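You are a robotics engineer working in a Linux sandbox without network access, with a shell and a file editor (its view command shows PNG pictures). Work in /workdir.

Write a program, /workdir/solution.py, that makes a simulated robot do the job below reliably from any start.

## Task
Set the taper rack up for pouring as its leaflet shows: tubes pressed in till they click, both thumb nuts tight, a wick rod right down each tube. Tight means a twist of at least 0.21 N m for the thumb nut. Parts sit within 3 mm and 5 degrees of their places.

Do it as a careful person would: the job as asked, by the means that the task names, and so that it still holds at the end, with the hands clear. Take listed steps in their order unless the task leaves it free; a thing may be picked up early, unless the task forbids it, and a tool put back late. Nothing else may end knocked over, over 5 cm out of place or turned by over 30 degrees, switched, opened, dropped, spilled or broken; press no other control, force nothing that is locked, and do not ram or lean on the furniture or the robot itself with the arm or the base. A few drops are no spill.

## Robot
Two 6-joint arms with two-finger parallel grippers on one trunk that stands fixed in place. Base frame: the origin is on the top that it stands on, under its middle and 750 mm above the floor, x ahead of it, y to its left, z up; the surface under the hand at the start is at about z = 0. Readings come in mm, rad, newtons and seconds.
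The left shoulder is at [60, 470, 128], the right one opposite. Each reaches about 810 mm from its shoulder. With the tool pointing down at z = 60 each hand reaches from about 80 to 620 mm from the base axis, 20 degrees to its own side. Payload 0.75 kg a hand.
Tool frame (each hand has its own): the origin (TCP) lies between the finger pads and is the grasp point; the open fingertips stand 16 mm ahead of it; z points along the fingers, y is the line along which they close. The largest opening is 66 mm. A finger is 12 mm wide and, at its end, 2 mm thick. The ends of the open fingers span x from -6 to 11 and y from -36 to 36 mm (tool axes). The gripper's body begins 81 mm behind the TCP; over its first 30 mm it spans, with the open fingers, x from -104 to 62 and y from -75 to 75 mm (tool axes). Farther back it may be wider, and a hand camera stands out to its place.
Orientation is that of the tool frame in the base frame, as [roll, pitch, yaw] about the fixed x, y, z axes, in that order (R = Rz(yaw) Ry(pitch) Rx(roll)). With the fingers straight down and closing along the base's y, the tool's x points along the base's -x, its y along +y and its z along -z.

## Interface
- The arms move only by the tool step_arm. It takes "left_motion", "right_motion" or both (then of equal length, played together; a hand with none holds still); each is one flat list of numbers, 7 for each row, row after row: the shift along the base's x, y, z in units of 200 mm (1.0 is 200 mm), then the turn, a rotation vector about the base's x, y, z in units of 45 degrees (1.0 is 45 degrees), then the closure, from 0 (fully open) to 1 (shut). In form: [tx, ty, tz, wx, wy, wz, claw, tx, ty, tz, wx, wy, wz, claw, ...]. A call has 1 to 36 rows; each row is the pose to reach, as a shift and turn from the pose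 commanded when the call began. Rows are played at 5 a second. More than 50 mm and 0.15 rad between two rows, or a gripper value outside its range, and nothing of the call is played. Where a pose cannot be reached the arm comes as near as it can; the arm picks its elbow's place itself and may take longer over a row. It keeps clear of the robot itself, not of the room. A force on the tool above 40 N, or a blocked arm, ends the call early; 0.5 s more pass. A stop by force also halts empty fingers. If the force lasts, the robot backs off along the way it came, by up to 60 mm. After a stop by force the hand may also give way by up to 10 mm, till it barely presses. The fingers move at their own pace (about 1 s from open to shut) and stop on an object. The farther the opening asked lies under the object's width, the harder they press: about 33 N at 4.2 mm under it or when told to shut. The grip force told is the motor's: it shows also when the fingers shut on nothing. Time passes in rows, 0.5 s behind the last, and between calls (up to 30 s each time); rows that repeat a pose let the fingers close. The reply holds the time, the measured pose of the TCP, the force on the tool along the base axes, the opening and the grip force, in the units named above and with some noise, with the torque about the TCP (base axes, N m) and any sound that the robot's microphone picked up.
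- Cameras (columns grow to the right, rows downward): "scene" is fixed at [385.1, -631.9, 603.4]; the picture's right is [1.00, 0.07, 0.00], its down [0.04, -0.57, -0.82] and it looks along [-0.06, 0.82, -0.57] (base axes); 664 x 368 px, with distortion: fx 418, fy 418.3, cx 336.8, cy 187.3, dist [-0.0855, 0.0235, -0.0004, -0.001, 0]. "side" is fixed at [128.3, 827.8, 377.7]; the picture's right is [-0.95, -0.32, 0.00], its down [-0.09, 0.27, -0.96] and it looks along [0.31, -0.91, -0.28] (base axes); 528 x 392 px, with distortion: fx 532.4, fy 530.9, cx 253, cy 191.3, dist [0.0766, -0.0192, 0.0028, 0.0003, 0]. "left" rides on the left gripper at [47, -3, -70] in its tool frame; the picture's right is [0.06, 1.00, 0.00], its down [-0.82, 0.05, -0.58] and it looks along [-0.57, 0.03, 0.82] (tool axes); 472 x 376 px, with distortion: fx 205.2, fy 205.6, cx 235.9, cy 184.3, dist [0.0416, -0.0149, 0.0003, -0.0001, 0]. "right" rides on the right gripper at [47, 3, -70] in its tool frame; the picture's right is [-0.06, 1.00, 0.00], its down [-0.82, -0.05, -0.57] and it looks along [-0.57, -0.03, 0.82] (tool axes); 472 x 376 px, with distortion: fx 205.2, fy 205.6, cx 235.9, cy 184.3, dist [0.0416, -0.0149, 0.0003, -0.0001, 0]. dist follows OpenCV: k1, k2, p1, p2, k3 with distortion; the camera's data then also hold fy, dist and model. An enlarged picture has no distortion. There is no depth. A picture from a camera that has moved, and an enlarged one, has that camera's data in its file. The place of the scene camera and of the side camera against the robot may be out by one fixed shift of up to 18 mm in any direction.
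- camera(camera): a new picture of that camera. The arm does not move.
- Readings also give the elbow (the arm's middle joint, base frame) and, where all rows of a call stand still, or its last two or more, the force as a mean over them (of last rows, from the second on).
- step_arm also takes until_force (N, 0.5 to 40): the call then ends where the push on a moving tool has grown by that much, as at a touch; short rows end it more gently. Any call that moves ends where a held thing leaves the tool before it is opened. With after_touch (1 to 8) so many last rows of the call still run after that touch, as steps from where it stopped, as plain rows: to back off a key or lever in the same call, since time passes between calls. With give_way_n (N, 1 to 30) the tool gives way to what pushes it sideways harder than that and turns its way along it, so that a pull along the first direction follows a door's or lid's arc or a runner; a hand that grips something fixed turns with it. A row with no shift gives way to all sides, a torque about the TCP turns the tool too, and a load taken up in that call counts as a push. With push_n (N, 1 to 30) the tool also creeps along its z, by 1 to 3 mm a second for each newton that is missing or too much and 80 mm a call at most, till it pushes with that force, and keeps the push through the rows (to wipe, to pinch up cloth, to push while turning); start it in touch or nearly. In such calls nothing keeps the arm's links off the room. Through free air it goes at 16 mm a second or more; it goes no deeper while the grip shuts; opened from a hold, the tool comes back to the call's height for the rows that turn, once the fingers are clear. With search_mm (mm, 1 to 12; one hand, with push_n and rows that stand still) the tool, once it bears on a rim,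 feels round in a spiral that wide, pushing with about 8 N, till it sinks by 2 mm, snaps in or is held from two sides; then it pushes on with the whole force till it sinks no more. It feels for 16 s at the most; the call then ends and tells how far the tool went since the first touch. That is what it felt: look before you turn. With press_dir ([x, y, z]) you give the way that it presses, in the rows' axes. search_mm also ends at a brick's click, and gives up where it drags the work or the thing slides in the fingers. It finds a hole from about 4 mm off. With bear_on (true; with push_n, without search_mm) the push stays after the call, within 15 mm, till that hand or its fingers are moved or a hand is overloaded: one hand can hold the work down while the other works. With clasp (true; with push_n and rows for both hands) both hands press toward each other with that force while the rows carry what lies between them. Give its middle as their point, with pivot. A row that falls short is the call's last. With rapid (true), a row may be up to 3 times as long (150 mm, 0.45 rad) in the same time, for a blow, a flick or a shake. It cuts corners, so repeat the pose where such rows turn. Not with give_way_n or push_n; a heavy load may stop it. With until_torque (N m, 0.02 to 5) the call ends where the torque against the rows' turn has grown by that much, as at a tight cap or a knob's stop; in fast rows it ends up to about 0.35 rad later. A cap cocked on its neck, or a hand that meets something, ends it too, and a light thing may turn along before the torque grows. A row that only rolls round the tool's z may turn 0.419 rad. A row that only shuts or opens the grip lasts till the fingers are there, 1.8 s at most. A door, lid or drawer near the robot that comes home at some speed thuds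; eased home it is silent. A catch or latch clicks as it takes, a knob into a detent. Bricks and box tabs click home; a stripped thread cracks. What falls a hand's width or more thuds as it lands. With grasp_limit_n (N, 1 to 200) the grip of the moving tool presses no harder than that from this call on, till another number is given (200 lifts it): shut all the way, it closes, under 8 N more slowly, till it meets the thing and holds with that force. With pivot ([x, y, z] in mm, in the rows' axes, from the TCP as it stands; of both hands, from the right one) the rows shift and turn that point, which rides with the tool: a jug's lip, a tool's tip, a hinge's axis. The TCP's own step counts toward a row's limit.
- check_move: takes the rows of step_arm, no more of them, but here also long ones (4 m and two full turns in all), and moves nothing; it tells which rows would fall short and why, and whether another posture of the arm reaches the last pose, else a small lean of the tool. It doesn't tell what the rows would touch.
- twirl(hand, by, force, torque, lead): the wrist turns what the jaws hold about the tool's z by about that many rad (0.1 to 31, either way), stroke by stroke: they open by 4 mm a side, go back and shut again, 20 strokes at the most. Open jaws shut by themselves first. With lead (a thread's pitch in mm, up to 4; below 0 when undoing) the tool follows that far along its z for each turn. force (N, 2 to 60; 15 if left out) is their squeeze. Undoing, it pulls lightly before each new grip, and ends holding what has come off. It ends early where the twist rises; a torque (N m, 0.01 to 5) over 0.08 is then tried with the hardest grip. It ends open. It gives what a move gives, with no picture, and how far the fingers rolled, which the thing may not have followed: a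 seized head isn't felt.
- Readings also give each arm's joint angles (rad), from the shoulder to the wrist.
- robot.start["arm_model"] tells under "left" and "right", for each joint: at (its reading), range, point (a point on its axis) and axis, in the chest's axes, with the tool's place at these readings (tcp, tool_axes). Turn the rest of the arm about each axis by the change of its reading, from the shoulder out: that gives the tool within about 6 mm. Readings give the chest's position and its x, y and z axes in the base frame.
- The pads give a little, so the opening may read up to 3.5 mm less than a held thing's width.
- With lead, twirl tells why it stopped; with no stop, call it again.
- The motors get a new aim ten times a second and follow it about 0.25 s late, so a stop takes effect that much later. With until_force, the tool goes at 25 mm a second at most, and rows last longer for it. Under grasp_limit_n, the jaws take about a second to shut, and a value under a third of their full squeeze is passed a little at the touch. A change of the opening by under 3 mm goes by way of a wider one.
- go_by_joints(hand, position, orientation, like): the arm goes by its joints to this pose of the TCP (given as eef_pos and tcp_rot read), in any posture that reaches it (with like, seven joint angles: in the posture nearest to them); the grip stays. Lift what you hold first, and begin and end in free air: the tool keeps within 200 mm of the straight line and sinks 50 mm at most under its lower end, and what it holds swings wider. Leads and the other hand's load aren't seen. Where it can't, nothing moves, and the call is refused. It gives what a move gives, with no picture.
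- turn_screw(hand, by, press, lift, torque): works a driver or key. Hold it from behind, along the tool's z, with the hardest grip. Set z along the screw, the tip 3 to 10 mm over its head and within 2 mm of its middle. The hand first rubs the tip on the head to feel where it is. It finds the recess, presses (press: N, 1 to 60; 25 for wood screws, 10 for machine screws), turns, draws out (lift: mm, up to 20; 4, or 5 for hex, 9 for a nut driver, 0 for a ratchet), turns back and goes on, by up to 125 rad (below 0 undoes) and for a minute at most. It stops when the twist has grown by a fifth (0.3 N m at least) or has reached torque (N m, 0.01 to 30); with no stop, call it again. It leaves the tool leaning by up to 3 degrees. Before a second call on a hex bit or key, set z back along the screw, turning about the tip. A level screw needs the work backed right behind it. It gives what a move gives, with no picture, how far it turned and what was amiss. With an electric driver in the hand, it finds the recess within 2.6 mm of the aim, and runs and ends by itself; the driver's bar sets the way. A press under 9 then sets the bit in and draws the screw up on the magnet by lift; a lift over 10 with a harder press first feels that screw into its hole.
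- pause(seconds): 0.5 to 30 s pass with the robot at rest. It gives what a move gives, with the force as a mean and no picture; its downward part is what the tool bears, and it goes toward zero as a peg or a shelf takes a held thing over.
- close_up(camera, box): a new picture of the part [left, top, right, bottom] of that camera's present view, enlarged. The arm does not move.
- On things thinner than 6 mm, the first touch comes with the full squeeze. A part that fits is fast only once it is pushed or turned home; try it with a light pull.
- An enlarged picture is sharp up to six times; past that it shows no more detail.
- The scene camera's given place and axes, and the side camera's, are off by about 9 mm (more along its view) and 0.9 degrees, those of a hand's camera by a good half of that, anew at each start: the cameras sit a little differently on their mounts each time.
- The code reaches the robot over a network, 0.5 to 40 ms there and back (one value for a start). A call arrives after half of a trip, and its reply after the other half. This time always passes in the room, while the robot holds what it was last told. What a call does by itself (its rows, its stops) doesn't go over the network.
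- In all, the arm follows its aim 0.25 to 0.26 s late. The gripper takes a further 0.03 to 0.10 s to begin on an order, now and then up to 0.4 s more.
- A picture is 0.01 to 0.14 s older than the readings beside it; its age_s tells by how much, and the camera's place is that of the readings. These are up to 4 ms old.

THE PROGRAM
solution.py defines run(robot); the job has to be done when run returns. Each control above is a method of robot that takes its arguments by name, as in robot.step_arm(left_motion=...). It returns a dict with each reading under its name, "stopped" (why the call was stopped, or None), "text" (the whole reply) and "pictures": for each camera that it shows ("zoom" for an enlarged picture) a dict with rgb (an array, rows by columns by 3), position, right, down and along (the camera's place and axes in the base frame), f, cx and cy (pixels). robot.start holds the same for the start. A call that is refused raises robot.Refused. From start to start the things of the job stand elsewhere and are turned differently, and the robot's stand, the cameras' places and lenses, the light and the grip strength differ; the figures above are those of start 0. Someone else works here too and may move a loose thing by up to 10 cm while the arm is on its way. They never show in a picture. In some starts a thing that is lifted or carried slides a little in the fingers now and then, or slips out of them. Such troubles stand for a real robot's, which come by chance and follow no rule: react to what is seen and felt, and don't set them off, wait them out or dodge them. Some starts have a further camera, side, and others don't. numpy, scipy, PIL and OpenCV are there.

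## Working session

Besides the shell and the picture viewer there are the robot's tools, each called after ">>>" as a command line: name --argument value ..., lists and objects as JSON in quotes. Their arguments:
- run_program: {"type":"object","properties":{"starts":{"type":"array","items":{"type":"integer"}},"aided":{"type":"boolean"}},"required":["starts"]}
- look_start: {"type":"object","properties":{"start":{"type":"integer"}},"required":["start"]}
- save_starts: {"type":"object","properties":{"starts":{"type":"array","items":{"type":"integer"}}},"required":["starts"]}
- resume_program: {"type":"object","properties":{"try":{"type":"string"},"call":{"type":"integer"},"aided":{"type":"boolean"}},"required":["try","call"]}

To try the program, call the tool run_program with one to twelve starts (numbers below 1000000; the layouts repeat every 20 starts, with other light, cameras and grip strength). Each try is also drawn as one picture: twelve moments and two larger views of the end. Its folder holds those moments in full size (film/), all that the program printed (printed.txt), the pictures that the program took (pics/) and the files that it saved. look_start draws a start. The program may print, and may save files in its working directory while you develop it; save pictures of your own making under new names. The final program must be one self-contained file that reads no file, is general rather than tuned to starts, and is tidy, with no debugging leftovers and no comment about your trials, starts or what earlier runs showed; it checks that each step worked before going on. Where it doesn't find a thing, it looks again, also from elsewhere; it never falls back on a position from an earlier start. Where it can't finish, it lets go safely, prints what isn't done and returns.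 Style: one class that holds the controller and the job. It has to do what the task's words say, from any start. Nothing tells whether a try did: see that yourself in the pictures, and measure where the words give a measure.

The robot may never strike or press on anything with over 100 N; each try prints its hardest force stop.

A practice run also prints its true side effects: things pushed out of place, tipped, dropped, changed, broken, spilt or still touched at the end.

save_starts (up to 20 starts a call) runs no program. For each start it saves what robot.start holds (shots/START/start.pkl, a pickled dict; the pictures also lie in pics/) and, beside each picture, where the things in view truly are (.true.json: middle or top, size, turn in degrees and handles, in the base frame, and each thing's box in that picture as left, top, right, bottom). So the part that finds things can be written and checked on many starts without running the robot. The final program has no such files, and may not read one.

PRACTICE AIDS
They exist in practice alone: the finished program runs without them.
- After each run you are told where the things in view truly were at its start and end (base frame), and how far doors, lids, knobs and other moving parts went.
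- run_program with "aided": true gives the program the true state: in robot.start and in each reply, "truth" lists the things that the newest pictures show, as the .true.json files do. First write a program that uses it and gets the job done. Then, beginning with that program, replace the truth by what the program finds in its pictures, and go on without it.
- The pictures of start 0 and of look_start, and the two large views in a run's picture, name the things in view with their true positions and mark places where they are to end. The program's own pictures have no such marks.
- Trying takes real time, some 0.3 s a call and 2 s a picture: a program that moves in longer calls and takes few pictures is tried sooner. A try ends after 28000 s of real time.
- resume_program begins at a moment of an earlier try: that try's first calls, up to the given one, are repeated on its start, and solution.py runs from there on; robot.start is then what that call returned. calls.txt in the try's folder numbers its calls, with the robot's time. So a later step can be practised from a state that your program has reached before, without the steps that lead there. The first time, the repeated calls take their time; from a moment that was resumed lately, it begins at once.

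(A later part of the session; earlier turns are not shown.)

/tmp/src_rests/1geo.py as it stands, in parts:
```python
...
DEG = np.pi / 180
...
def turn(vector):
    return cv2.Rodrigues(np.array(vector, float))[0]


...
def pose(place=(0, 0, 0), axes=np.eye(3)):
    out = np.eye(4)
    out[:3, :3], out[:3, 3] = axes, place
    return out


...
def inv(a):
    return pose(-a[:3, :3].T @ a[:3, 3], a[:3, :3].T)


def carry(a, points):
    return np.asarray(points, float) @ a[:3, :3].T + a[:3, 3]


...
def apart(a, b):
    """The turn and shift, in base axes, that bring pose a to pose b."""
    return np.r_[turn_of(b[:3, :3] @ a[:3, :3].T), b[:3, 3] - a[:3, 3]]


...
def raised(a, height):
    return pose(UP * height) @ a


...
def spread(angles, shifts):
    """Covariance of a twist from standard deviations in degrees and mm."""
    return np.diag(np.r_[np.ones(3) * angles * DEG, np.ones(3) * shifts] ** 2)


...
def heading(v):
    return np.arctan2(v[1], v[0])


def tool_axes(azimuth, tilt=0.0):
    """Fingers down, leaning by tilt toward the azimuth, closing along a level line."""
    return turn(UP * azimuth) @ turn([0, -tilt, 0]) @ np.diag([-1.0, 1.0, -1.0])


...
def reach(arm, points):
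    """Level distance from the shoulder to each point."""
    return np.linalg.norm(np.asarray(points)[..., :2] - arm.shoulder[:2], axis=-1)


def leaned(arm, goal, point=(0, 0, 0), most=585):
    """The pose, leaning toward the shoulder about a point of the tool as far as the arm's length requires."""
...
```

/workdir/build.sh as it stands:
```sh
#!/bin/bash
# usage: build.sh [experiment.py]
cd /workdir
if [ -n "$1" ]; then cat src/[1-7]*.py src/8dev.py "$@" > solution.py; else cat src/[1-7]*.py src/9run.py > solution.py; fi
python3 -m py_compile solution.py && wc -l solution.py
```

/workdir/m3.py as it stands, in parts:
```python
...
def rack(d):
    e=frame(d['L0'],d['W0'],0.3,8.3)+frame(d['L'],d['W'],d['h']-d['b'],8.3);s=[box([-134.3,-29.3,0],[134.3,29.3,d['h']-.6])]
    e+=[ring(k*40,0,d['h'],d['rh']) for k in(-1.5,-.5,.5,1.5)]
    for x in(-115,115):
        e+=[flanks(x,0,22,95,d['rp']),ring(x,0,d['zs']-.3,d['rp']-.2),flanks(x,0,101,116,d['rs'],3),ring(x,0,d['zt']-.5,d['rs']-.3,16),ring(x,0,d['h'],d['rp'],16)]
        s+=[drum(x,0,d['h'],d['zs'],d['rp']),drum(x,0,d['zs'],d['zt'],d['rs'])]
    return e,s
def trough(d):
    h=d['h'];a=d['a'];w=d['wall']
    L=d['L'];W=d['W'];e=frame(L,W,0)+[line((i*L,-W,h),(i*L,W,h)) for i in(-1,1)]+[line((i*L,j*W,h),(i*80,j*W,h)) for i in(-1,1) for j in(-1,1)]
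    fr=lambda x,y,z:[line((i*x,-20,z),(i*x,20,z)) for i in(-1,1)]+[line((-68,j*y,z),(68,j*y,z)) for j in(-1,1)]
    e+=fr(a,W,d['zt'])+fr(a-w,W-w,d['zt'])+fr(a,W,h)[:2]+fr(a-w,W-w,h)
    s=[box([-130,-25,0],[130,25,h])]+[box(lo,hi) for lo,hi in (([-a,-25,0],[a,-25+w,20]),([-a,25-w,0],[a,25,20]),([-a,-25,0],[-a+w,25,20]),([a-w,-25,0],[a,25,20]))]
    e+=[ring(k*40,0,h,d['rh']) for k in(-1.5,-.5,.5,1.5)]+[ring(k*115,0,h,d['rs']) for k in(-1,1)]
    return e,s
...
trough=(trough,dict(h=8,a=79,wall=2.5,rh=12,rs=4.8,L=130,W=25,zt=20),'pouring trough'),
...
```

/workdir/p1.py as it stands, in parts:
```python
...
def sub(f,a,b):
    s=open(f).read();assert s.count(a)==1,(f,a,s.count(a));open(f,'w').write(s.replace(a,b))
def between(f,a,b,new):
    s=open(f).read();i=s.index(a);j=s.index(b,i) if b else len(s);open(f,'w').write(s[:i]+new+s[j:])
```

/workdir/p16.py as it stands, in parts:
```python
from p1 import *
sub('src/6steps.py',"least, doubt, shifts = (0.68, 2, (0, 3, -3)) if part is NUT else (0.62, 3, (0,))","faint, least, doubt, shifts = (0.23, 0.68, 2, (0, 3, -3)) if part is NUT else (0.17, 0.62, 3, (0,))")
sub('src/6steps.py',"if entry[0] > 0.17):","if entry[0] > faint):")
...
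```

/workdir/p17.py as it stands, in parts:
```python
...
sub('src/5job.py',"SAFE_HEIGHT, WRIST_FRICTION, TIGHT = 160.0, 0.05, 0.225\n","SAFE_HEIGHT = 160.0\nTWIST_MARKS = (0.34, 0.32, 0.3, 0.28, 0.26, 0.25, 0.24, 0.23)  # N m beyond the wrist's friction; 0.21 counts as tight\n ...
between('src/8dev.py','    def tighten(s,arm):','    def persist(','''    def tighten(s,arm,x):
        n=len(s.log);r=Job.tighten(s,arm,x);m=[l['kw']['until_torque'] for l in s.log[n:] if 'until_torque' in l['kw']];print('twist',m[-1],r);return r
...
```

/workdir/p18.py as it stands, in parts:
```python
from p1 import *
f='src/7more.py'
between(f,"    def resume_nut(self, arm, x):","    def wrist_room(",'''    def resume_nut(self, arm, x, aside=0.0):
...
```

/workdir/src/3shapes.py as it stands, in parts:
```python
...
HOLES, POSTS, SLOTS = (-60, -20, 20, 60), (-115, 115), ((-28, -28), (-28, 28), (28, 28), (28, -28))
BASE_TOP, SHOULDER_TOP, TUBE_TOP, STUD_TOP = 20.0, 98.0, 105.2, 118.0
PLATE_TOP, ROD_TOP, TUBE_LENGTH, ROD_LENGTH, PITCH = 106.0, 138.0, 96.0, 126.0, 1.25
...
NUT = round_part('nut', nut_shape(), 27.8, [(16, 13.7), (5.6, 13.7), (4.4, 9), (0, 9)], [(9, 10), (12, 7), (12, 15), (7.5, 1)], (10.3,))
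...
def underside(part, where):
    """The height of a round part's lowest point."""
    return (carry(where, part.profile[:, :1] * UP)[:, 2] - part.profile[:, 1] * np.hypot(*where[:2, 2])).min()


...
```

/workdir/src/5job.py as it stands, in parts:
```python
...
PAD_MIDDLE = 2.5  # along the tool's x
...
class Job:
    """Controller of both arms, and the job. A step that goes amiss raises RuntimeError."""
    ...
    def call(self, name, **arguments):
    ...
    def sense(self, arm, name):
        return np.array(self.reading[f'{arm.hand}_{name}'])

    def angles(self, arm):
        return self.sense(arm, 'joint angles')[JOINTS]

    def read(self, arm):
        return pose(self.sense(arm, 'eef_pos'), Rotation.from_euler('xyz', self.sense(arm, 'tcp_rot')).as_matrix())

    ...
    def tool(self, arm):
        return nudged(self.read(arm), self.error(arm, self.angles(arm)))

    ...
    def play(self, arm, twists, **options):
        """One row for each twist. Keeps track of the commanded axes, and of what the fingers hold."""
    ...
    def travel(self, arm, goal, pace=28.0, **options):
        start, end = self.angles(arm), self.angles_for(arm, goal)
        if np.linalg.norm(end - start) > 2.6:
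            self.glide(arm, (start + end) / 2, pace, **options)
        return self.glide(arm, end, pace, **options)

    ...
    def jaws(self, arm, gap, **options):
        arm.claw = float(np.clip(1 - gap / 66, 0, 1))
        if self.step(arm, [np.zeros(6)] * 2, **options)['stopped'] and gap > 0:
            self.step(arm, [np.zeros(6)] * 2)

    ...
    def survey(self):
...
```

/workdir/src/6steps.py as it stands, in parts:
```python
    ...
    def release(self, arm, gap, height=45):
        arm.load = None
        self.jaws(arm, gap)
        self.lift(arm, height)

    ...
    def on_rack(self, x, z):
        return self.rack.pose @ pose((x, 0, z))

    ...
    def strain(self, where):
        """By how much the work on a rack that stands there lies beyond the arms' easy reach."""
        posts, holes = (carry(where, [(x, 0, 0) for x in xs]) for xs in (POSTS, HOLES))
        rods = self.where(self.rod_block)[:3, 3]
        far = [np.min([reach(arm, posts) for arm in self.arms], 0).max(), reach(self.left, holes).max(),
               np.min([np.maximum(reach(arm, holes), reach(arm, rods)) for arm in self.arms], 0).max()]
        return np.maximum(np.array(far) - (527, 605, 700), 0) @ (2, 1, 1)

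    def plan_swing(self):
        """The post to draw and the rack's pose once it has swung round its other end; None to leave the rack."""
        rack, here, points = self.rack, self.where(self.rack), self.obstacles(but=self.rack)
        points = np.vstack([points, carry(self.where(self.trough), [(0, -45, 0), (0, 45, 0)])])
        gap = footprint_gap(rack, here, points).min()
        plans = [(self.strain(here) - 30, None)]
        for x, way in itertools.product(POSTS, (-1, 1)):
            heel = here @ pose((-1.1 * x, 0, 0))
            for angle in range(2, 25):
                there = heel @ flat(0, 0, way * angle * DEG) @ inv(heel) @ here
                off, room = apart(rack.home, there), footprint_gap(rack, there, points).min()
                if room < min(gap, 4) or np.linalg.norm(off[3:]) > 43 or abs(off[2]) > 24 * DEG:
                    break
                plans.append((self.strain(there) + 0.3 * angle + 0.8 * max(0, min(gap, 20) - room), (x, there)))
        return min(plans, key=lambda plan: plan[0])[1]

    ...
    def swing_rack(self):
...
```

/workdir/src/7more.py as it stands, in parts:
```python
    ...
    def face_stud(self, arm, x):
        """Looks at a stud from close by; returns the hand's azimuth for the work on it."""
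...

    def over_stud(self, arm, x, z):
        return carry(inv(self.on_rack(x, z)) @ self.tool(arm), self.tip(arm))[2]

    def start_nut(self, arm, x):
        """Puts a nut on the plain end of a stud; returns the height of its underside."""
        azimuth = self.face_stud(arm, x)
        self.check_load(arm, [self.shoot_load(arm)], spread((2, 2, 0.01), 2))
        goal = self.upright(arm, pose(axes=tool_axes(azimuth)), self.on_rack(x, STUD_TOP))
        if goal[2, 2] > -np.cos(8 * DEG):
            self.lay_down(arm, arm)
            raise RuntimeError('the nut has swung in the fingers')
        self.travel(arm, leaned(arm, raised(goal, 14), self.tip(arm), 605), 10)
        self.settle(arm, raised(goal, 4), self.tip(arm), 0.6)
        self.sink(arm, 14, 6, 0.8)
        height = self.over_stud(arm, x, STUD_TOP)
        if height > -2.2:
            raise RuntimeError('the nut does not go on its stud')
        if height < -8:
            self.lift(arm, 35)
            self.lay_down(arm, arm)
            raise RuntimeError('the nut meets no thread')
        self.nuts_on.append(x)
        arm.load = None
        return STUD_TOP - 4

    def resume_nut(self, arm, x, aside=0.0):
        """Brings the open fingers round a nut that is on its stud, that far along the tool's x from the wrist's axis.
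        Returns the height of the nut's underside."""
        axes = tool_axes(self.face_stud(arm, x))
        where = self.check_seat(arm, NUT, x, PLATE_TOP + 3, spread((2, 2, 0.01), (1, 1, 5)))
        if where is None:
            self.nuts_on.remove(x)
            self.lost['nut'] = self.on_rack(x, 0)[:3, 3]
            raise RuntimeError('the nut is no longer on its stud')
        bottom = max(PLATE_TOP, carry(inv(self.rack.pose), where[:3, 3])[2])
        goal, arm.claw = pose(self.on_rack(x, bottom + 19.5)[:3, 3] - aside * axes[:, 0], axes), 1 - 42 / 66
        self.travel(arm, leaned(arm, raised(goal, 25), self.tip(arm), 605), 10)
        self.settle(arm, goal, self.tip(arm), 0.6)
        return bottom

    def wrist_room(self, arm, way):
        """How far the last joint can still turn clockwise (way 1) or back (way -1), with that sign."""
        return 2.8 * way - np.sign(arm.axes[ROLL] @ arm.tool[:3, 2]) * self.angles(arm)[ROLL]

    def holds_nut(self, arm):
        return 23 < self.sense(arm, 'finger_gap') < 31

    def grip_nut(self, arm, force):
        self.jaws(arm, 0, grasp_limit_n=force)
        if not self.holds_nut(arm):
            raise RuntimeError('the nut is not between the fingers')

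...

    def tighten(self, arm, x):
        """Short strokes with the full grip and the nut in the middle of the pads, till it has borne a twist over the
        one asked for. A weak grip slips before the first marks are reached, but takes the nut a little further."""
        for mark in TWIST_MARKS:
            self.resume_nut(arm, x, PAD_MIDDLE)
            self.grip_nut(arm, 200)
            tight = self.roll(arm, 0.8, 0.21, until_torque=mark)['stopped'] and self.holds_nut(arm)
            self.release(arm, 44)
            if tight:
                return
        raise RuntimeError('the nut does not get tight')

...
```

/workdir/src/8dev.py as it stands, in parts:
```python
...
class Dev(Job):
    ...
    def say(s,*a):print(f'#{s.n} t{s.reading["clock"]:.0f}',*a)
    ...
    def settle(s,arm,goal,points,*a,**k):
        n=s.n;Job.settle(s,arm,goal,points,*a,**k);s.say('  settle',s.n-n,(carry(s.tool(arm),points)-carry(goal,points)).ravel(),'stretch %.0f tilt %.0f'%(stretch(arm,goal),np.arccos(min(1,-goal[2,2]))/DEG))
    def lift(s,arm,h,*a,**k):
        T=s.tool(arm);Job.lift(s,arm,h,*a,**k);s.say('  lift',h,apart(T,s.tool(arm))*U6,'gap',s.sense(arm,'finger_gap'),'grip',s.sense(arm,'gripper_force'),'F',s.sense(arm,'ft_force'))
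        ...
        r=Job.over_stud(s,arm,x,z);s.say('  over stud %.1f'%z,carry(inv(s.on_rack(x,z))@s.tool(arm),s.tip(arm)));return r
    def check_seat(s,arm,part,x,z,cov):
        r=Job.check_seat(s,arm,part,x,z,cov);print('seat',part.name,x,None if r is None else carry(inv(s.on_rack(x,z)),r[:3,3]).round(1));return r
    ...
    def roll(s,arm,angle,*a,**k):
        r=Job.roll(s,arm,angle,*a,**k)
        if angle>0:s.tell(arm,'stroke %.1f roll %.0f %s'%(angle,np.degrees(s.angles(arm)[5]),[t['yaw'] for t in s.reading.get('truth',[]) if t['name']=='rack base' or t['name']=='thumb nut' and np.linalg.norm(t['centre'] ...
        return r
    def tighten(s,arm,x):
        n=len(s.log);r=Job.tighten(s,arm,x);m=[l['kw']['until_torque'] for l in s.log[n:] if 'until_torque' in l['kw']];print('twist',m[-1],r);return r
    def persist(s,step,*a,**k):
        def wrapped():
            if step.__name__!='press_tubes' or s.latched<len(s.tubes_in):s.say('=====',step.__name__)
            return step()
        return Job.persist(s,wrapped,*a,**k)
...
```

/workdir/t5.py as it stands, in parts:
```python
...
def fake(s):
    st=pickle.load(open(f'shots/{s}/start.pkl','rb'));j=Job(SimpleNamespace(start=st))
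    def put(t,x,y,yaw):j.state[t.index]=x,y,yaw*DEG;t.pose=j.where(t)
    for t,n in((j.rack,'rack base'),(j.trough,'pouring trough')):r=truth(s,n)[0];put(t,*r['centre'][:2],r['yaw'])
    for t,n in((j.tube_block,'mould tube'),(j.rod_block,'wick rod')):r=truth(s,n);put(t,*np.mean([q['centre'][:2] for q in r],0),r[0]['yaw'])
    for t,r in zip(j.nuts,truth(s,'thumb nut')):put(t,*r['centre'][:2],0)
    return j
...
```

```bash
cd /workdir && sed -n '/^#290/,/^#328/p' runs/029_start18/out.txt | grep -v "TRUE\|  spot" | cut -c1-150; echo; sed -n '/^#509/,$p' runs/029_start52/out.txt | grep -v "TRUE\|  spot\|  > \|lift 45\|locate\|^seat" | cut -c1-150 | head -120; for f in runs/0{1,2}*/out.txt; do echo $f $(grep -o "grip [0-9][0-9]\.[0-9]" $f | head -1); done | awk '{print $1,$3}' | sed 's/runs.//; s/.out.txt//' | sort -k2 -n | awk 'NF==2' | tr '\n' ';'
```

```text
#290 t519    step_arm STOP stopped in row 9 (right hand): until_force HEARD None
#290 t519   sink (14, 6, 0.8) [ 0.19 -0.31 -7.61] F [-0.4 -2.1 -2.8] latched 0
#290 t519   over stud 118.0 [-0.2  -0.   -3.75]
#292 t522    stroke 1.7 roll 160 [-94.0, -28.0] F [ 0.6 -0.8 -1.1] M [0.04 0.   0.  ] gap 26.9
#294 t526   over stud 117.7 [-1.11  0.42  0.94]
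#297 t532    stroke 5.6 roll 160 [-94.0, 5.0] F [3.  6.  3.2] M [-0.04  0.05  0.07] gap 26.7
#299 t537   over stud 116.5 [-1.83 -0.32  1.25]
#302 t543    stroke 5.6 roll 160 [-94.0, 42.0] F [-0.5  0.  -0.4] M [ 0.11 -0.05  0.05] gap 27.4
#304 t548   over stud 115.4 [-1.35 -0.07 -0.05]
#307 t554    stroke 5.6 roll 160 [-94.0, 94.0] F [0.4 0.7 0.1] M [ 0.06 -0.01  0.04] gap 26.7
#309 t558   over stud 114.3 [-1.87 -0.39 -1.34]
#312 t564    stroke 5.6 roll 160 [-94.0, 125.0] F [3.8 4.6 0.5] M [0.02 0.05 0.07] gap 26.5
#314 t569   over stud 113.2 [-1.04  0.02  4.58]
#317 t575    stroke 5.6 roll 160 [-95.0, -141.0] F [ 3.2  7.7 -0.1] M [-0.05  0.01  0.09] gap 20.7
#319 t580   over stud 112.1 [-1.23  0.96  0.78]
#322 t584    step_arm STOP stopped in row 6 (right hand): the held thing left the tool HEARD None
#322 t584    stroke 5.6 roll -77 [-95.0, -55.0] F [0.3 2.3 0.8] M [-0.08  0.03  0.02] gap 11.0
#324 t588   lift 45 [ 0.5  -0.14 -0.25  0.46  0.45 52.66] gap 44.7 grip 0.1 F [-4.  -7.1 -2.5]
#328 t595 locate right rack True 0.74 [317.49 104.23  85.21] moved [-0.01  0.23 -1.61 -8.33  2.18  0.04]

#509 t815   grasp miss [-0.41  0.18 -0.32 -1.16 -0.25 -1.95] held [-1.03 -0.07 18.13]
#516 t823   load 0.73 [ 0.1  -0.28  0.    0.29  0.59 -0.28] tip [-1.69 -0.15 18.41] lean -0.7
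#525 t844   settle 8 [-1.16  0.08 -0.59] stretch 606 tilt 1
#526 t846    step_arm STOP stopped in row 6 (right hand): until_force HEARD None
#526 t846   sink (14, 6, 0.8) [ 1.27  0.79 -8.23] F [-1.6 -2.2 -5.1] latched 0
#526 t846   over stud 118.0 [ 0.79 -0.37 -4.81]
#528 t849    stroke 2.2 roll 125 [106.0, -58.0] F [ 2.1  3.7 -1.8] M [ 0.17 -0.07  0.07] gap 26.5
#530 t852   over stud 117.6 [-2.1   4.34  3.04]
#533 t857    stroke 3.2 roll 160 [106.0, 146.0] F [ 0.6  5.4 -2.6] M [ 0.14 -0.08  0.03] gap 22.4
#535 t861   over stud 116.9 [-4.22  8.58 -1.11]
#538 t866    step_arm STOP stopped in row 9 (right hand): the held thing left the tool HEARD None
#538 t866    stroke 3.7 roll 116 [106.0, 68.0] F [3.4 6.1 1.5] M [-0.07  0.02  0.01] gap 0.0
#554 t893   settle 7 [-0.05 -0.69 -1.82] stretch 604 tilt 0
#556 t896    stroke 0.8 roll 78 [106.0, 15.0] F [-1.8 -1.7  8.3] M [-0.13  0.1   0.04] gap 26.7
#575 t928   settle 10 [-0.65  0.08 -2.62] stretch 604 tilt 0
#577 t931    stroke 0.8 roll 79 [106.0, -29.0] F [ 0.2 -0.8  5.7] M [0.01 0.05 0.06] gap 27.3
#589 t948   settle 3 [-0.21 -0.5  -2.33] stretch 604 tilt 0
#591 t950    stroke 0.8 roll 79 [106.0, -74.0] F [-0.2  0.2  6.2] M [-0.06  0.06  0.03] gap 26.6
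#607 t976   settle 7 [-0.05  0.12  1.8 ] stretch 604 tilt 0
#609 t978    stroke 0.8 roll 79 [106.0, -118.0] F [-2.5 -3.2  3.7] M [-0.08  0.09  0.02] gap 27.1
#624 t1002   settle 6 [0.68 0.16 1.5 ] stretch 604 tilt 0
#626 t1005    stroke 0.8 roll 78 [106.0, -162.0] F [-0.3 -1.6 -0.3] M [0.1  0.   0.15] gap 24.8
#646 t1041   settle 11 [-0.46 -0.34  2.33] stretch 605 tilt 0
#648 t1044    stroke 0.8 roll 79 [106.0, 155.0] F [-4.2 -6.8 -0.5] M [ 0.14 -0.1   0.04] gap 27.2
#659 t1059   settle 2 [ 0.11 -0.33 -0.27] stretch 604 tilt 0
#661 t1062    stroke 0.8 roll 79 [106.0, 108.0] F [-2.4 -2.1  7.9] M [-0.11  0.14  0.05] gap 26.6
#677 t1088   settle 7 [0.07 0.06 1.5 ] stretch 604 tilt 0
#679 t1091    stroke 0.8 roll 78 [107.0, 75.0] F [-3.5 -5.7 -0.8] M [ 0.02 -0.06  0.04] gap 26.6
Trying again: the nut does not get tight.
#682 t1095 ===== set_nut
#694 t1114   settle 5 [ 0.79 -0.21 -0.85] stretch 604 tilt 0
#696 t1118    stroke 2.2 roll 160 [107.0, -34.0] F [1.1 3.5 5.3] M [-0.06  0.16  0.03] gap 26.8
#698 t1122   over stud 115.2 [-3.09 -2.67 -9.07]
#701 t1128    stroke 5.6 roll 160 [107.0, 26.0] F [0.8 2.4 0.4] M [ 0.1  -0.08  0.05] gap 26.8
#703 t1132   over stud 114.1 [-1.09 -0.19 -3.52]
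#706 t1138    stroke 5.6 roll 160 [107.0, 66.0] F [2.1 1.9 0.9] M [-0.05  0.05 -0.02] gap 27.2
#708 t1143   over stud 112.9 [-3.04 -2.16 -2.02]
#711 t1149    stroke 5.6 roll 160 [107.0, 116.0] F [-0.4 -0.4 -0.4] M [ 0.11 -0.06  0.05] gap 26.9
#713 t1153   over stud 111.8 [-2.31 -2.43  1.04]
#716 t1159    stroke 5.6 roll 160 [107.0, 175.0] F [1.8 4.1 4.7] M [-0.05  0.1   0.04] gap 26.9
#718 t1164   over stud 110.7 [-2.7  -3.1   3.19]
#721 t1169    step_arm STOP stopped in row 10 (right hand): the torque grew by the amount asked HEARD None
#721 t1169    stroke 5.6 roll 41 [107.0, 3.0] F [-6.3 -8.8 -1.3] M [ 0.12 -0.04 -0.12] gap 26.1
#741 t1202   settle 11 [-0.25 -1.38 -1.67] stretch 604 tilt 0
#743 t1205    stroke 0.8 roll 63 [107.0, -3.0] F [ 0.4 -3.2  1.6] M [0.11 0.03 0.  ] gap 26.9
#762 t1236   settle 10 [-0.76 -0.1  -1.67] stretch 604 tilt 0
#764 t1239    stroke 0.8 roll 69 [107.0, -5.0] F [-1.3 -2.7  0.6] M [ 0.18 -0.11  0.16] gap 26.7
Trying again: the hand met something in its way.
#783 t1270 ===== set_nut
#793 t1282   settle 3 [ 0.02 -0.7   2.29] stretch 602 tilt 0
#795 t1285    step_arm STOP stopped in row 3 (right hand): the torque grew by the amount asked HEARD None
#795 t1285    stroke 2.2 roll 50 [107.0, -2.0] F [0.  0.1 6.9] M [-0.02  0.01 -0.05] gap 27.3
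#809 t1306   settle 5 [ 0.6  -0.39  1.48] stretch 604 tilt 0
#811 t1309    stroke 0.8 roll 77 [107.0, -6.0] F [-4.2 -8.3 -0.3] M [ 0.09 -0.07  0.25] gap 26.8
#827 t1336   settle 7 [ 0.51 -0.08 -0.94] stretch 604 tilt 0
#829 t1339    stroke 0.8 roll 77 [107.0, -7.0] F [-3.9 -8.7 -0.9] M [ 0.1  -0.1   0.26] gap 26.6
#840 t1355   settle 2 [0.06 0.27 0.79] stretch 604 tilt 0
#842 t1358    stroke 0.8 roll 77 [107.0, -7.0] F [2.1 0.5 7.6] M [-0.12  0.19  0.3 ] gap 26.8
Trying again: the hand met something in its way.
#854 t1374 ===== set_nut
#863 t1385   settle 2 [ 0.17 -0.13  0.58] stretch 602 tilt 0
#865 t1388    step_arm STOP stopped in row 3 (right hand): the torque grew by the amount asked HEARD None
#865 t1388    stroke 2.2 roll 54 [107.0, -4.0] F [-4.7 -4.8 -1.1] M [ 0.1  -0.06  0.02] gap 27.7
#881 t1414   settle 7 [-0.73  0.29 -0.37] stretch 604 tilt 0
#883 t1418    stroke 0.8 roll 77 [107.0, -5.0] F [ 0.4 -3.4 -0.6] M [ 0.12 -0.02  0.26] gap 26.6
#898 t1443   settle 6 [-0.44  0.65  0.2 ] stretch 604 tilt 0
#900 t1446    stroke 0.8 roll 77 [107.0, -6.0] F [3.3 0.4 7.2] M [-0.11  0.2   0.26] gap 26.8
#913 t1466   settle 4 [-0.05 -0.31  1.03] stretch 604 tilt 0
#915 t1469    stroke 0.8 roll 77 [107.0, -6.0] F [-2.3 -4.   1.3] M [ 0.1  -0.02  0.26] gap 26.7
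#928 t1489   settle 4 [-0.51 -0.4  -1.88] stretch 604 tilt 0
#930 t1492    stroke 0.8 roll 77 [107.0, -6.0] F [-3.8 -6.9  0.4] M [ 0.1  -0.04  0.3 ] gap 27.0
Trying again: the hand met something in its way.
#946 t1516 ===== set_nut
#956 t1529   settle 3 [-0.6   0.13 -0.58] stretch 602 tilt 0
#958 t1533    step_arm STOP stopped in row 6 (right hand): the torque grew by the amount asked HEARD None
#958 t1533    stroke 2.2 roll 118 [107.0, -6.0] F [2.6 3.8 0.2] M [ 0.13 -0.09 -0.02] gap 21.7
#971 t1554   settle 4 [-0.55 -0.01  0.94] stretch 604 tilt 0
#973 t1557    stroke 0.8 roll 77 [107.0, -7.0] F [-2.4 -5.1 -0.2] M [ 0.04 -0.09  0.24] gap 27.0
#988 t1581   settle 6 [ 0.71 -0.05  2.58] stretch 604 tilt 0
#990 t1584    stroke 0.8 roll 77 [107.0, -7.0] F [3.7 2.8 6.4] M [-0.13  0.14  0.33] gap 26.5
#1005 t1608   settle 6 [ 0.86  0.36 -3.  ] stretch 604 tilt 0
#1007 t1611    stroke 0.8 roll 77 [107.0, -7.0] F [-4.  -8.9 -0.6] M [0.04 0.02 0.29] gap 26.3
#1022 t1634   settle 6 [0.49 0.63 1.06] stretch 604 tilt 0
#1024 t1637    stroke 0.8 roll 77 [107.0, -7.0] F [-0.5 -1.2 -1. ] M [ 0.2  -0.07  0.24] gap 26.9
Trying again: the hand met something in its way.
#1037 t1654 ===== set_nut
#1049 t1671   settle 5 [-0.66 -0.43  0.66] stretch 602 tilt 0
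#1051 t1675    step_arm STOP stopped in row 6 (right hand): the torque grew by the amount asked HEARD None
#1051 t1675    stroke 2.2 roll 132 [107.0, -7.0] F [6.5 9.  5.2] M [-0.02  0.02 -0.16] gap 25.6
#1066 t1702   settle 6 [0.61 0.1  0.25] stretch 604 tilt 0
#1068 t1704    stroke 0.8 roll 77 [107.0, -7.0] F [-2.5 -8.1  0.1] M [ 0.14 -0.01  0.26] gap 26.6
#1079 t1720   settle 2 [0.18 0.25 1.98] stretch 604 tilt 0
#1081 t1723    stroke 0.8 roll 76 [107.0, -10.0] F [-3.  -6.4  1. ] M [0.   0.02 0.25] gap 26.4
#1095 t1746   settle 5 [-0.79  0.51  0.51] stretch 604 tilt 0
#1097 t1749    stroke 0.8 roll 77 [107.0, -10.0] F [-4.1 -7.  -0.4] M [ 0.14 -0.07  0.24] gap 26.4
#1107 t1763   settle 1 [ 0.07  0.17 -2.03] stretch 604 tilt 0
#1109 t1766    stroke 0.8 roll 77 [107.0, -11.0] F [-3.3 -3.9  4.9] M [-0.01  0.    0.29] gap 26.6
#1122 t1786   settle 4 [ 0.79 -0.28 -2.57] stretch 604 tilt 0
#1124 t1789    stroke 0.8 roll 77 [107.0, -11.0] F [-4.  -6.5 -0.1] M [ 0.13 -0.13  0.22] gap 26.4
#1136 t1807   settle 3 [0.48 0.12 0.13] stretch 604 tilt 0
#1138 t1810    step_arm STOP stopped in row 3 (right hand): the torque grew by the amount asked HEARD None
#1138 t1810    stroke 0.8 roll 53 [107.0, -16.0] F [3.3 5.7 1.1] M [ 0.02  0.01 -0.1 ] gap 26.6
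twist 0.26 None
#1154 t1835   settle 7 [ 0.12 -0.83 -0.84] stretch 604 tilt 0
025_start52 21.4;027_start52 21.5;028_start52 22.1;029_start52 22.2;029_start18 22.4;027_start18 22.9;025_start18 23.2;015_start2 24.4;011_start2 25.1;025_start46 25.8;025_start14 26.7;020_start1 27.1;020_start8 27.5;023_start8 27.7;022_start8 27.8;018_start30 27.9;024_start8 27.9;021_start8 28.1;019_start3 28.4;019_start17 28.7;015_start3 29.0;016_start17 29.0;016_start3 29.0;018_start32 29.9;011_start4 30.7;011_start16 31.1;018_start21 31.8;020_start5 32.6;025_start50 32.6;024_start5 32.7;011_start7 32.9;017_start0 32.9;017_start7 32.9;018_start35 32.9;028_start0 32.9;016_start9 33.0;023_start5 33.0;018_start33 33.1;021_start5 33.2;018_start26 33.5;022_start5 33.5;
```

```bash
cd /workdir && cat t6.py; sed -n '1,/set_trough/p' runs/029_start52/out.txt | grep -v "  spot" | cut -c1-170 | tail -32; sed -n '1,/set_trough/p' runs/028_start52/out.txt | grep -v "  spot" | cut -c1-170 | tail -22
```

```text
from t5 import *
for s in map(int,sys.argv[1:]):
    j=fake(s);j.rack.home=j.where(j.rack);t0=time.time();o=''
    j.area=np.percentile(j.obstacles()[:,:2],(0,100),0)
    for _ in range(3):
        p=j.plan_swing()
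        if p is None:break
        x,p=p;a=min(j.arms,key=lambda a:j.plan_post(a,x)[0]);c,g=j.plan_post(a,x)
        d=apart(j.where(j.rack),p)[[3,4,2]];j.state[j.rack.index]+=d;j.rack.pose=p;o+='%s %s t%.0f c%.1f '%((d*(1,1,1/DEG)).round(),a.hand[0],np.arccos(-g[2,2])/DEG,c)
    def parts(block,z):
        R=[];t0=time.time();part=block.part;a0=j.nearest_arm(j.where(block)[:3,3]);done=[]
        holes=sorted(HOLES,key=lambda x:-reach(a0,carry(j.where(j.rack),(x,0,0))))
        while holes:
            a,t=j.plan_fetch(block,holes[0]);c,x,g=j.plan_hole(a,part,holes,t,part.holds[0])
            alt=[j.plan_hole(b,part,holes,55,part.holds[:2][-1])[0] for b in j.arms]
            c2,k,pk=j.plan_pick(a,part,[j.where(block)@pose(sl) for sl in block.filled],t);block.filled.pop(k);j.add_to_rack(part,x,z);holes.remove(x)
            R+=['%s%.0f/%.1f+%.1f[%.0f,%.0f]'%(a.hand[0],t,c,c2,*alt)]
        return ' '.join(R)+' %.1fs'%(time.time()-t0)
    T=parts(j.tube_block,TUBE_TOP)
    a,pk=j.plan_trough(j.arms,j.where(j.trough));P=j.obstacles(but=j.trough);tr='%s t%.0f room %.0f'%(a.hand[0],np.arccos(-pk[2,2])/DEG,clearance(pk,60,P));j.trough.pose=None;j.add_to_rack(TROUGH,0,SHOULDER_TOP)
    N=[]
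    for x in POSTS:
        a=j.nearest_arm(carry(j.where(j.rack),(x,0,0)));N+=[a.hand[0]+'%.0f'%reach(a,carry(j.where(j.rack),(x,0,0)))+str([round(float(j.plan_nut(a,n,[0])[0]),1) for n in j.nuts if n.pose is not None])]
    for n in j.nuts:n.pose=None
    print(s,o,'trough',tr,'nuts',*N,'\n   tubes',T,'\n   rods',parts(j.rod_block,ROD_TOP))
#15 t15 locate left rack True 0.81 [419.03  89.21 120.58] moved [  0.47   1.04   0.66  -3.41 -17.41  -0.97]
#17 t20 locate left tube block True 0.96 [380.95 322.92  76.11] moved [ 0.03 -0.01 -1.97  4.26 -2.78 -1.08]
#22 t28 locate right rack True 0.90 [416.43  92.67 121.29] moved [-2.71  5.56  5.13 -8.9  -8.87 -3.86]
#24 t31 locate right rod block True 0.98 [ 435.59 -124.72   77.24] moved [-0.05  0.2  -1.    6.2   1.84 -0.2 ]
#28 t40 locate left trough True 0.83 [269.96 132.61  93.44] moved [-0.08 -0.05 -2.61  0.62 -2.34 -0.11]
#30 t48 locate left nut False 0.58 [122. 152.   0.] moved [-0.03 -0.    5.54  1.66 -2.66 -0.22]
#33 t54 locate right nut True 0.85 [ 179.12 -110.87    0.91] moved [-0.04  0.    0.91  2.81  2.12 -0.78]
#36 t63 locate left nut True 0.69 [123.5  150.65  -0.  ] moved [ 0.01  0.   -0.    1.52  0.64  0.03]
#39 t70 locate left rack True 0.84 [418.15  91.34 121.22] moved [ 0.06 -0.09 -0.23 -1.96  0.18  0.48]
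#46 t85   settle 3 [-0.73  0.66  0.01] stretch 549 tilt 30
#48 t89   grasp miss [ 0.13  0.04  0.03  2.62  1.92 -0.55] held [120.54  20.03 -17.91]
      TRUE rack base [406.0, 86.0, 59.0] 116.0 0 [0.0, 118.0]
      TRUE rack base [393.0, 80.0, 59.0] 109.0 0 [0.0, 118.0]
#50 t96    step_arm STOP stopped in row 15 (left hand): the arm was blocked HEARD None
#52 t100   lift 45 [-0.78 -1.   -0.15  2.71 -2.63 57.81] gap 59.5 grip 0.1 F [ 0.9 -1.5 -2.2]
#56 t106 locate left rack True 0.77 [391.04  83.39 107.69] moved [ 0.07 -0.01  3.63 -7.97  9.14  0.84]
#59 t109 locate left rack True 0.84 [391.    82.92 107.71] moved [ 0.01 -0.03  0.03 -0.31  0.29  0.23]
#67 t126   settle 4 [-0.28 -0.92  2.03] stretch 549 tilt 25
#69 t130   grasp miss [ 0.07  0.14 -0.44  2.84  2.4  -1.2 ] held [117.07  36.73  -4.95]
      TRUE rack base [387.0, 80.0, 59.0] 106.0 0 [0.0, 118.0]
      TRUE rack base [384.0, 79.0, 59.0] 105.0 0 [0.0, 118.0]
      TRUE rack base [381.0, 78.0, 59.0] 103.0 0 [0.0, 118.0]
#74 t144   lift 45 [-0.53 -0.22 -0.59 -3.55 -4.61 52.89] gap 61.2 grip 1.9 F [ 4.8  1.9 -4.3]
      TRUE rack base [380.0, 78.0, 59.0] 103.0 0 [0.0, 118.0]
#78 t149 locate left rack True 0.83 [379.61  81.67 102.31] moved [ 0.   -0.04 -0.86 -7.89  5.52  0.22]
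#78 t149 ===== set_trough
#15 t15 locate left rack True 0.81 [418.78  88.84 120.53] moved [  0.41   1.01   0.61  -3.46 -17.42  -1.02]
#17 t19 locate left tube block True 0.97 [380.75 322.77  76.22] moved [-0.01 -0.01 -1.85  8.05 -2.11 -0.93]
#22 t27 locate right rack True 0.90 [416.3   92.68 121.28] moved [-2.66  5.6   5.17 -8.99 -9.25 -3.81]
#24 t31 locate right rod block True 0.97 [ 435.36 -125.02   77.1 ] moved [-0.03  0.04 -0.99  6.61  1.97 -0.72]
#28 t39 locate left trough True 0.84 [269.71 132.28  93.38] moved [-0.03 -0.08 -2.66  0.49 -1.84 -0.38]
#30 t45 locate left nut False 0.63 [122. 150.   0.] moved [-0.02 -0.   -1.6   1.48 -0.35 -0.1 ]
#33 t52 locate right nut True 0.84 [ 179.88 -111.07    0.39] moved [-0.03  0.02  0.41  1.46  1.8  -0.89]
#36 t60 locate left nut True 0.65 [123.71 150.68  -0.  ] moved [ 0.01  0.   -0.    1.71  0.68  0.01]
#39 t67 locate left rack True 0.84 [418.26  91.36 121.15] moved [ 0.07 -0.11 -0.15 -1.61  0.02  0.63]
#46 t82   settle 3 [0.51 0.8  0.34] stretch 549 tilt 30
#48 t86   grasp miss [ 0.03  0.04 -0.03  2.78  2.15  0.73] held [121.34  20.06 -16.53]
      TRUE rack base [406.0, 86.0, 59.0] 115.0 0 [0.0, 118.0]
      TRUE rack base [390.0, 79.0, 59.0] 107.0 0 [0.0, 118.0]
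      TRUE rack base [377.0, 65.0, 59.0] 100.0 0 [0.0, 118.0]
      TRUE rack base [370.0, 63.0, 59.0] 97.0 0 [0.0, 118.0]
#53 t100   lift 45 [ -1.33  -0.97  -1.64 -16.3  -15.84  61.83] gap 61.2 grip 2.5 F [ 5.7  0.4 -3.6]
#57 t106 locate left rack True 0.81 [368.88  66.06  95.9 ] moved [ 0.12  0.03 -4.93 -5.18  6.66  0.65]
#57 t106 ===== set_trough
```

```bash
cd /workdir && export OMP_NUM_THREADS=1 OPENBLAS_NUM_THREADS=1 && cat > p19.py <<'EOF'
from p1 import *
f='src/6steps.py'
sub(f,"""            for angle in range(2, 25):
""","""            for angle in range(2, 29):
""")
sub(f,"""                if room < min(gap, 4) or np.linalg.norm(off[3:]) > 43 or abs(off[2]) > 24 * DEG:
                    break
                plans.append((self.strain(there) + 0.3 * angle + 0.8 * max(0, min(gap, 20) - room), (x, there)))
""","""                if room < min(gap, 4) or np.linalg.norm(off[3:]) > 65 or abs(off[2]) > 26 * DEG:
                    break
                cost = 0.3 * angle + 0.8 * max(0, min(gap, 20) - room) + 25 * (np.linalg.norm(off[3:]) > 43)
                plans.append((self.strain(there) + cost, (x, there)))
""")
f='src/7more.py'
between(f,"    def resume_nut(self","    def wrist_room(",'''    def centre_on_stud(self, arm, x, aside=0.0):
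        """Brings the open fingers round a stud, their tips close over the trough and the stud that far along
        the tool's x from the wrist's axis."""
        axes, tip = tool_axes(heading(-self.tool(arm)[:3, 0])), self.tip(arm)
        goal = pose(self.on_rack(x, PLATE_TOP + 19.5)[:3, 3] - aside * axes[:, 0], axes)
        miss = carry(self.tool(arm), tip) - carry(goal, tip)
        if miss[2] > 20:
            self.travel(arm, leaned(arm, raised(goal, 30), tip, 605), 10)
        if np.linalg.norm(miss[:2]) > 1.3 or abs(miss[2]) > 2.5:
            self.settle(arm, goal, tip, 0.6)

    def resume_nut(self, arm, x, aside=0.0):
        """Brings the open fingers round a nut that is on its stud; returns the height of its underside."""
        self.face_stud(arm, x)
        where = self.check_seat(arm, NUT, x, PLATE_TOP + 3, spread((2, 2, 0.01), (1, 1, 5)))
        if where is None:
            self.nuts_on.remove(x)
            self.lost['nut'] = self.on_rack(x, 0)[:3, 3]
            raise RuntimeError('the nut is no longer on its stud')
        arm.claw = 1 - 44 / 66
        self.centre_on_stud(arm, x, aside)
        return max(PLATE_TOP, carry(inv(self.rack.pose), where[:3, 3])[2])

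''')
between(f,"    def holds_nut(self","    def tighten(self",'''    def check_nut_grip(self, arm):
        if not 24 < self.sense(arm, 'finger_gap') < 31:
            raise RuntimeError('the nut is not between the fingers')

    def stroke(self, arm, angle, force, **options):
        """Grips a nut with that force and turns it on; tells whether a twist has stopped the turn."""
        self.jaws(arm, 0, grasp_limit_n=force)
        self.check_nut_grip(arm)
        stopped = self.roll(arm, angle, **options)['stopped']
        self.check_nut_grip(arm)
        self.jaws(arm, 44)
        return bool(stopped)

    def run_down(self, arm, x, bottom):
        """Spins a nut down with a light grip, stroke by stroke, till it meets the trough."""
        angle = min(2.0, self.wrist_room(arm, 1))
        while not self.stroke(arm, angle, 10, **({'until_torque': 0.1} if bottom < PLATE_TOP + 2 else {})):
            bottom -= angle * PITCH / (2 * np.pi)
            if bottom < PLATE_TOP - 3:
                raise RuntimeError('the nut does not come down on the trough')
            self.roll(arm, self.wrist_room(arm, -1))
            self.centre_on_stud(arm, x)
            angle = self.wrist_room(arm, 1)
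        self.lift(arm, 45)

''')
between(f,"            self.grip_nut(arm, 200)","        raise RuntimeError('the nut does not get tight')",'''            tight = self.stroke(arm, 0.8, 200, until_torque=mark)
            self.lift(arm, 45)
            if tight:
                return
''')
sub(f,"""    def over_stud(self, arm, x, z):
        return carry(inv(self.on_rack(x, z)) @ self.tool(arm), self.tip(arm))[2]

""","")
sub(f,"height = self.over_stud(arm, x, STUD_TOP)","height = carry(inv(self.on_rack(x, STUD_TOP)) @ self.tool(arm), self.tip(arm))[2]")
f='src/8dev.py'
between(f,"    def over_stud(","    def check_seat(",'''    def centre_on_stud(s,arm,x,*a):
        s.say('  over stud',carry(inv(s.on_rack(x,PLATE_TOP+3.5))@s.tool(arm),s.tip(arm)));Job.centre_on_stud(s,arm,x,*a)
''')
sub(f,"m[-1],r);","m[-1:],r);")
EOF
python3 p19.py && cat > t17.py <<'EOF'
from t5 import *
for s in range(20):
    j=fake(s);j.rack.home=j.where(j.rack);o='%d strain %.0f'%(s,j.strain(j.rack.home))
    for _ in range(3):
        p=j.plan_swing()
        if p is None:break
        x,p=p;d=apart(j.where(j.rack),p)[[3,4,2]];j.state[j.rack.index]+=d;j.rack.pose=p;o+=' | %.0f mm %.0f deg -> %.0f'%(np.hypot(*d[:2]),d[2]/DEG,j.strain(p))
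    print(o,[round(min(reach(a,carry(j.where(j.rack),(x,0,0))) for a in j.arms)) for x in POSTS])
EOF
python3 t17.py
```

```text
0 strain 57 | 35 mm -16 deg -> 0 [473, 526]
1 strain 136 | 40 mm -18 deg -> 0 [444, 519]
2 strain 0 [411, 524]
3 strain 14 [534, 440]
4 strain 20 [450, 537]
5 strain 2 [360, 528]
6 strain 105 | 42 mm -19 deg -> 2 [430, 528]
7 strain 8 [496, 531]
8 strain 25 [429, 540]
9 strain 0 [492, 524]
10 strain 104 | 33 mm -15 deg -> 0 [525, 417]
11 strain 60 | 22 mm -10 deg -> 0 [414, 527]
12 strain 195 | 57 mm -26 deg -> 9 [531, 411]
13 strain 54 | 20 mm 9 deg -> 0 [417, 526]
14 strain 27 [426, 541]
15 strain 47 | 24 mm -11 deg -> 0 [527, 361]
16 strain 10 [329, 532]
17 strain 0 [473, 520]
18 strain 56 | 29 mm -13 deg -> 0 [359, 526]
19 strain 19 [466, 536]
```

```bash
cd /workdir && cat > x_tw.py <<'EOF'
def experiment(s):
    s.survey();s.swing_rack();s.persist(s.set_trough)
    def tighten(arm,x):
        h=arm.hand
        def show(tag,r=None):
            r=r or s.reading
            p=np.array(r[h+'_eef_pos'])
            t=[(t['yaw'],t['centre'][2]) for t in r.get('truth',[]) if t['name']=='thumb nut' and np.linalg.norm(np.array(t['centre'])-p)<40]
            k=[t['yaw'] for t in r.get('truth',[]) if t['name']=='rack base']
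            print('  >',tag,'roll %.1f'%np.degrees(r[h+'_joint angles'][6]),'Mz',r[h+'_moment'][2],'gap',r[h+'_finger_gap'],'grip',r[h+'_gripper_force'],'z',p[2],t,k,(r.get('stopped') or '')[:60],r.get('heard') or '')
        def roll(tag,angles,**k):
            show(tag,s.play(arm,[np.r_[arm.aim[:,2]*a,0,0,0] for a in angles],**k))
        def stroke(tag,angles,**k):
            s.centre_on_stud(arm,x,PAD_MIDDLE);s.jaws(arm,0,grasp_limit_n=200);a=s.angles(arm)[5]
            try:roll(tag,angles,**k)
            except RuntimeError as e:print('refused',e)
            s.jaws(arm,44);Job.roll(s,arm,-abs(s.angles(arm)[5]-a))
        s.resume_nut(arm,x,PAD_MIDDLE)
        stroke('slow',[.2,.4,.6,.8])
        if h=='left':
            for i in range(3):stroke('fast',[.41,.82])
            for i in range(3):stroke('fast3',[.41,.82,1.23])
            stroke('rapid',[.44,.88],rapid=True)
            for i in range(2):stroke('rapid1',[.8,.8],rapid=True)
        else:
            for m in(.5,.46,.42,.38,.34,.3):stroke('fastT %.2f'%m,[.41,.82,1.23],until_torque=m)
        s.centre_on_stud(arm,x,PAD_MIDDLE);s.jaws(arm,0)
        for i in range(3):roll('undo',[-.2,-.4,-.6]) if i==0 else roll('undo',[-.1,-.2,-.2,-.2])
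        for i in range(9):roll('redo',[.05,.1,.1,.1,.1])
        s.jaws(arm,44);s.centre_on_stud(arm,x,PAD_MIDDLE)
        r=s.call('twirl',hand=h,by=2.0,force=40,torque=.4);print(r['text'][:400].replace('\n',' '));show('twirl',s.call('camera',camera='scene')|{k:v for k,v in r.items() if k!='truth'})
        arm.aim=s.read(arm)[:3,:3]
        s.release(arm,44)
    s.tighten=tighten
    s.persist(s.set_nut,3);s.persist(s.set_nut,3)
EOF
./build.sh x_tw.py
```

```text
2039 solution.py
```

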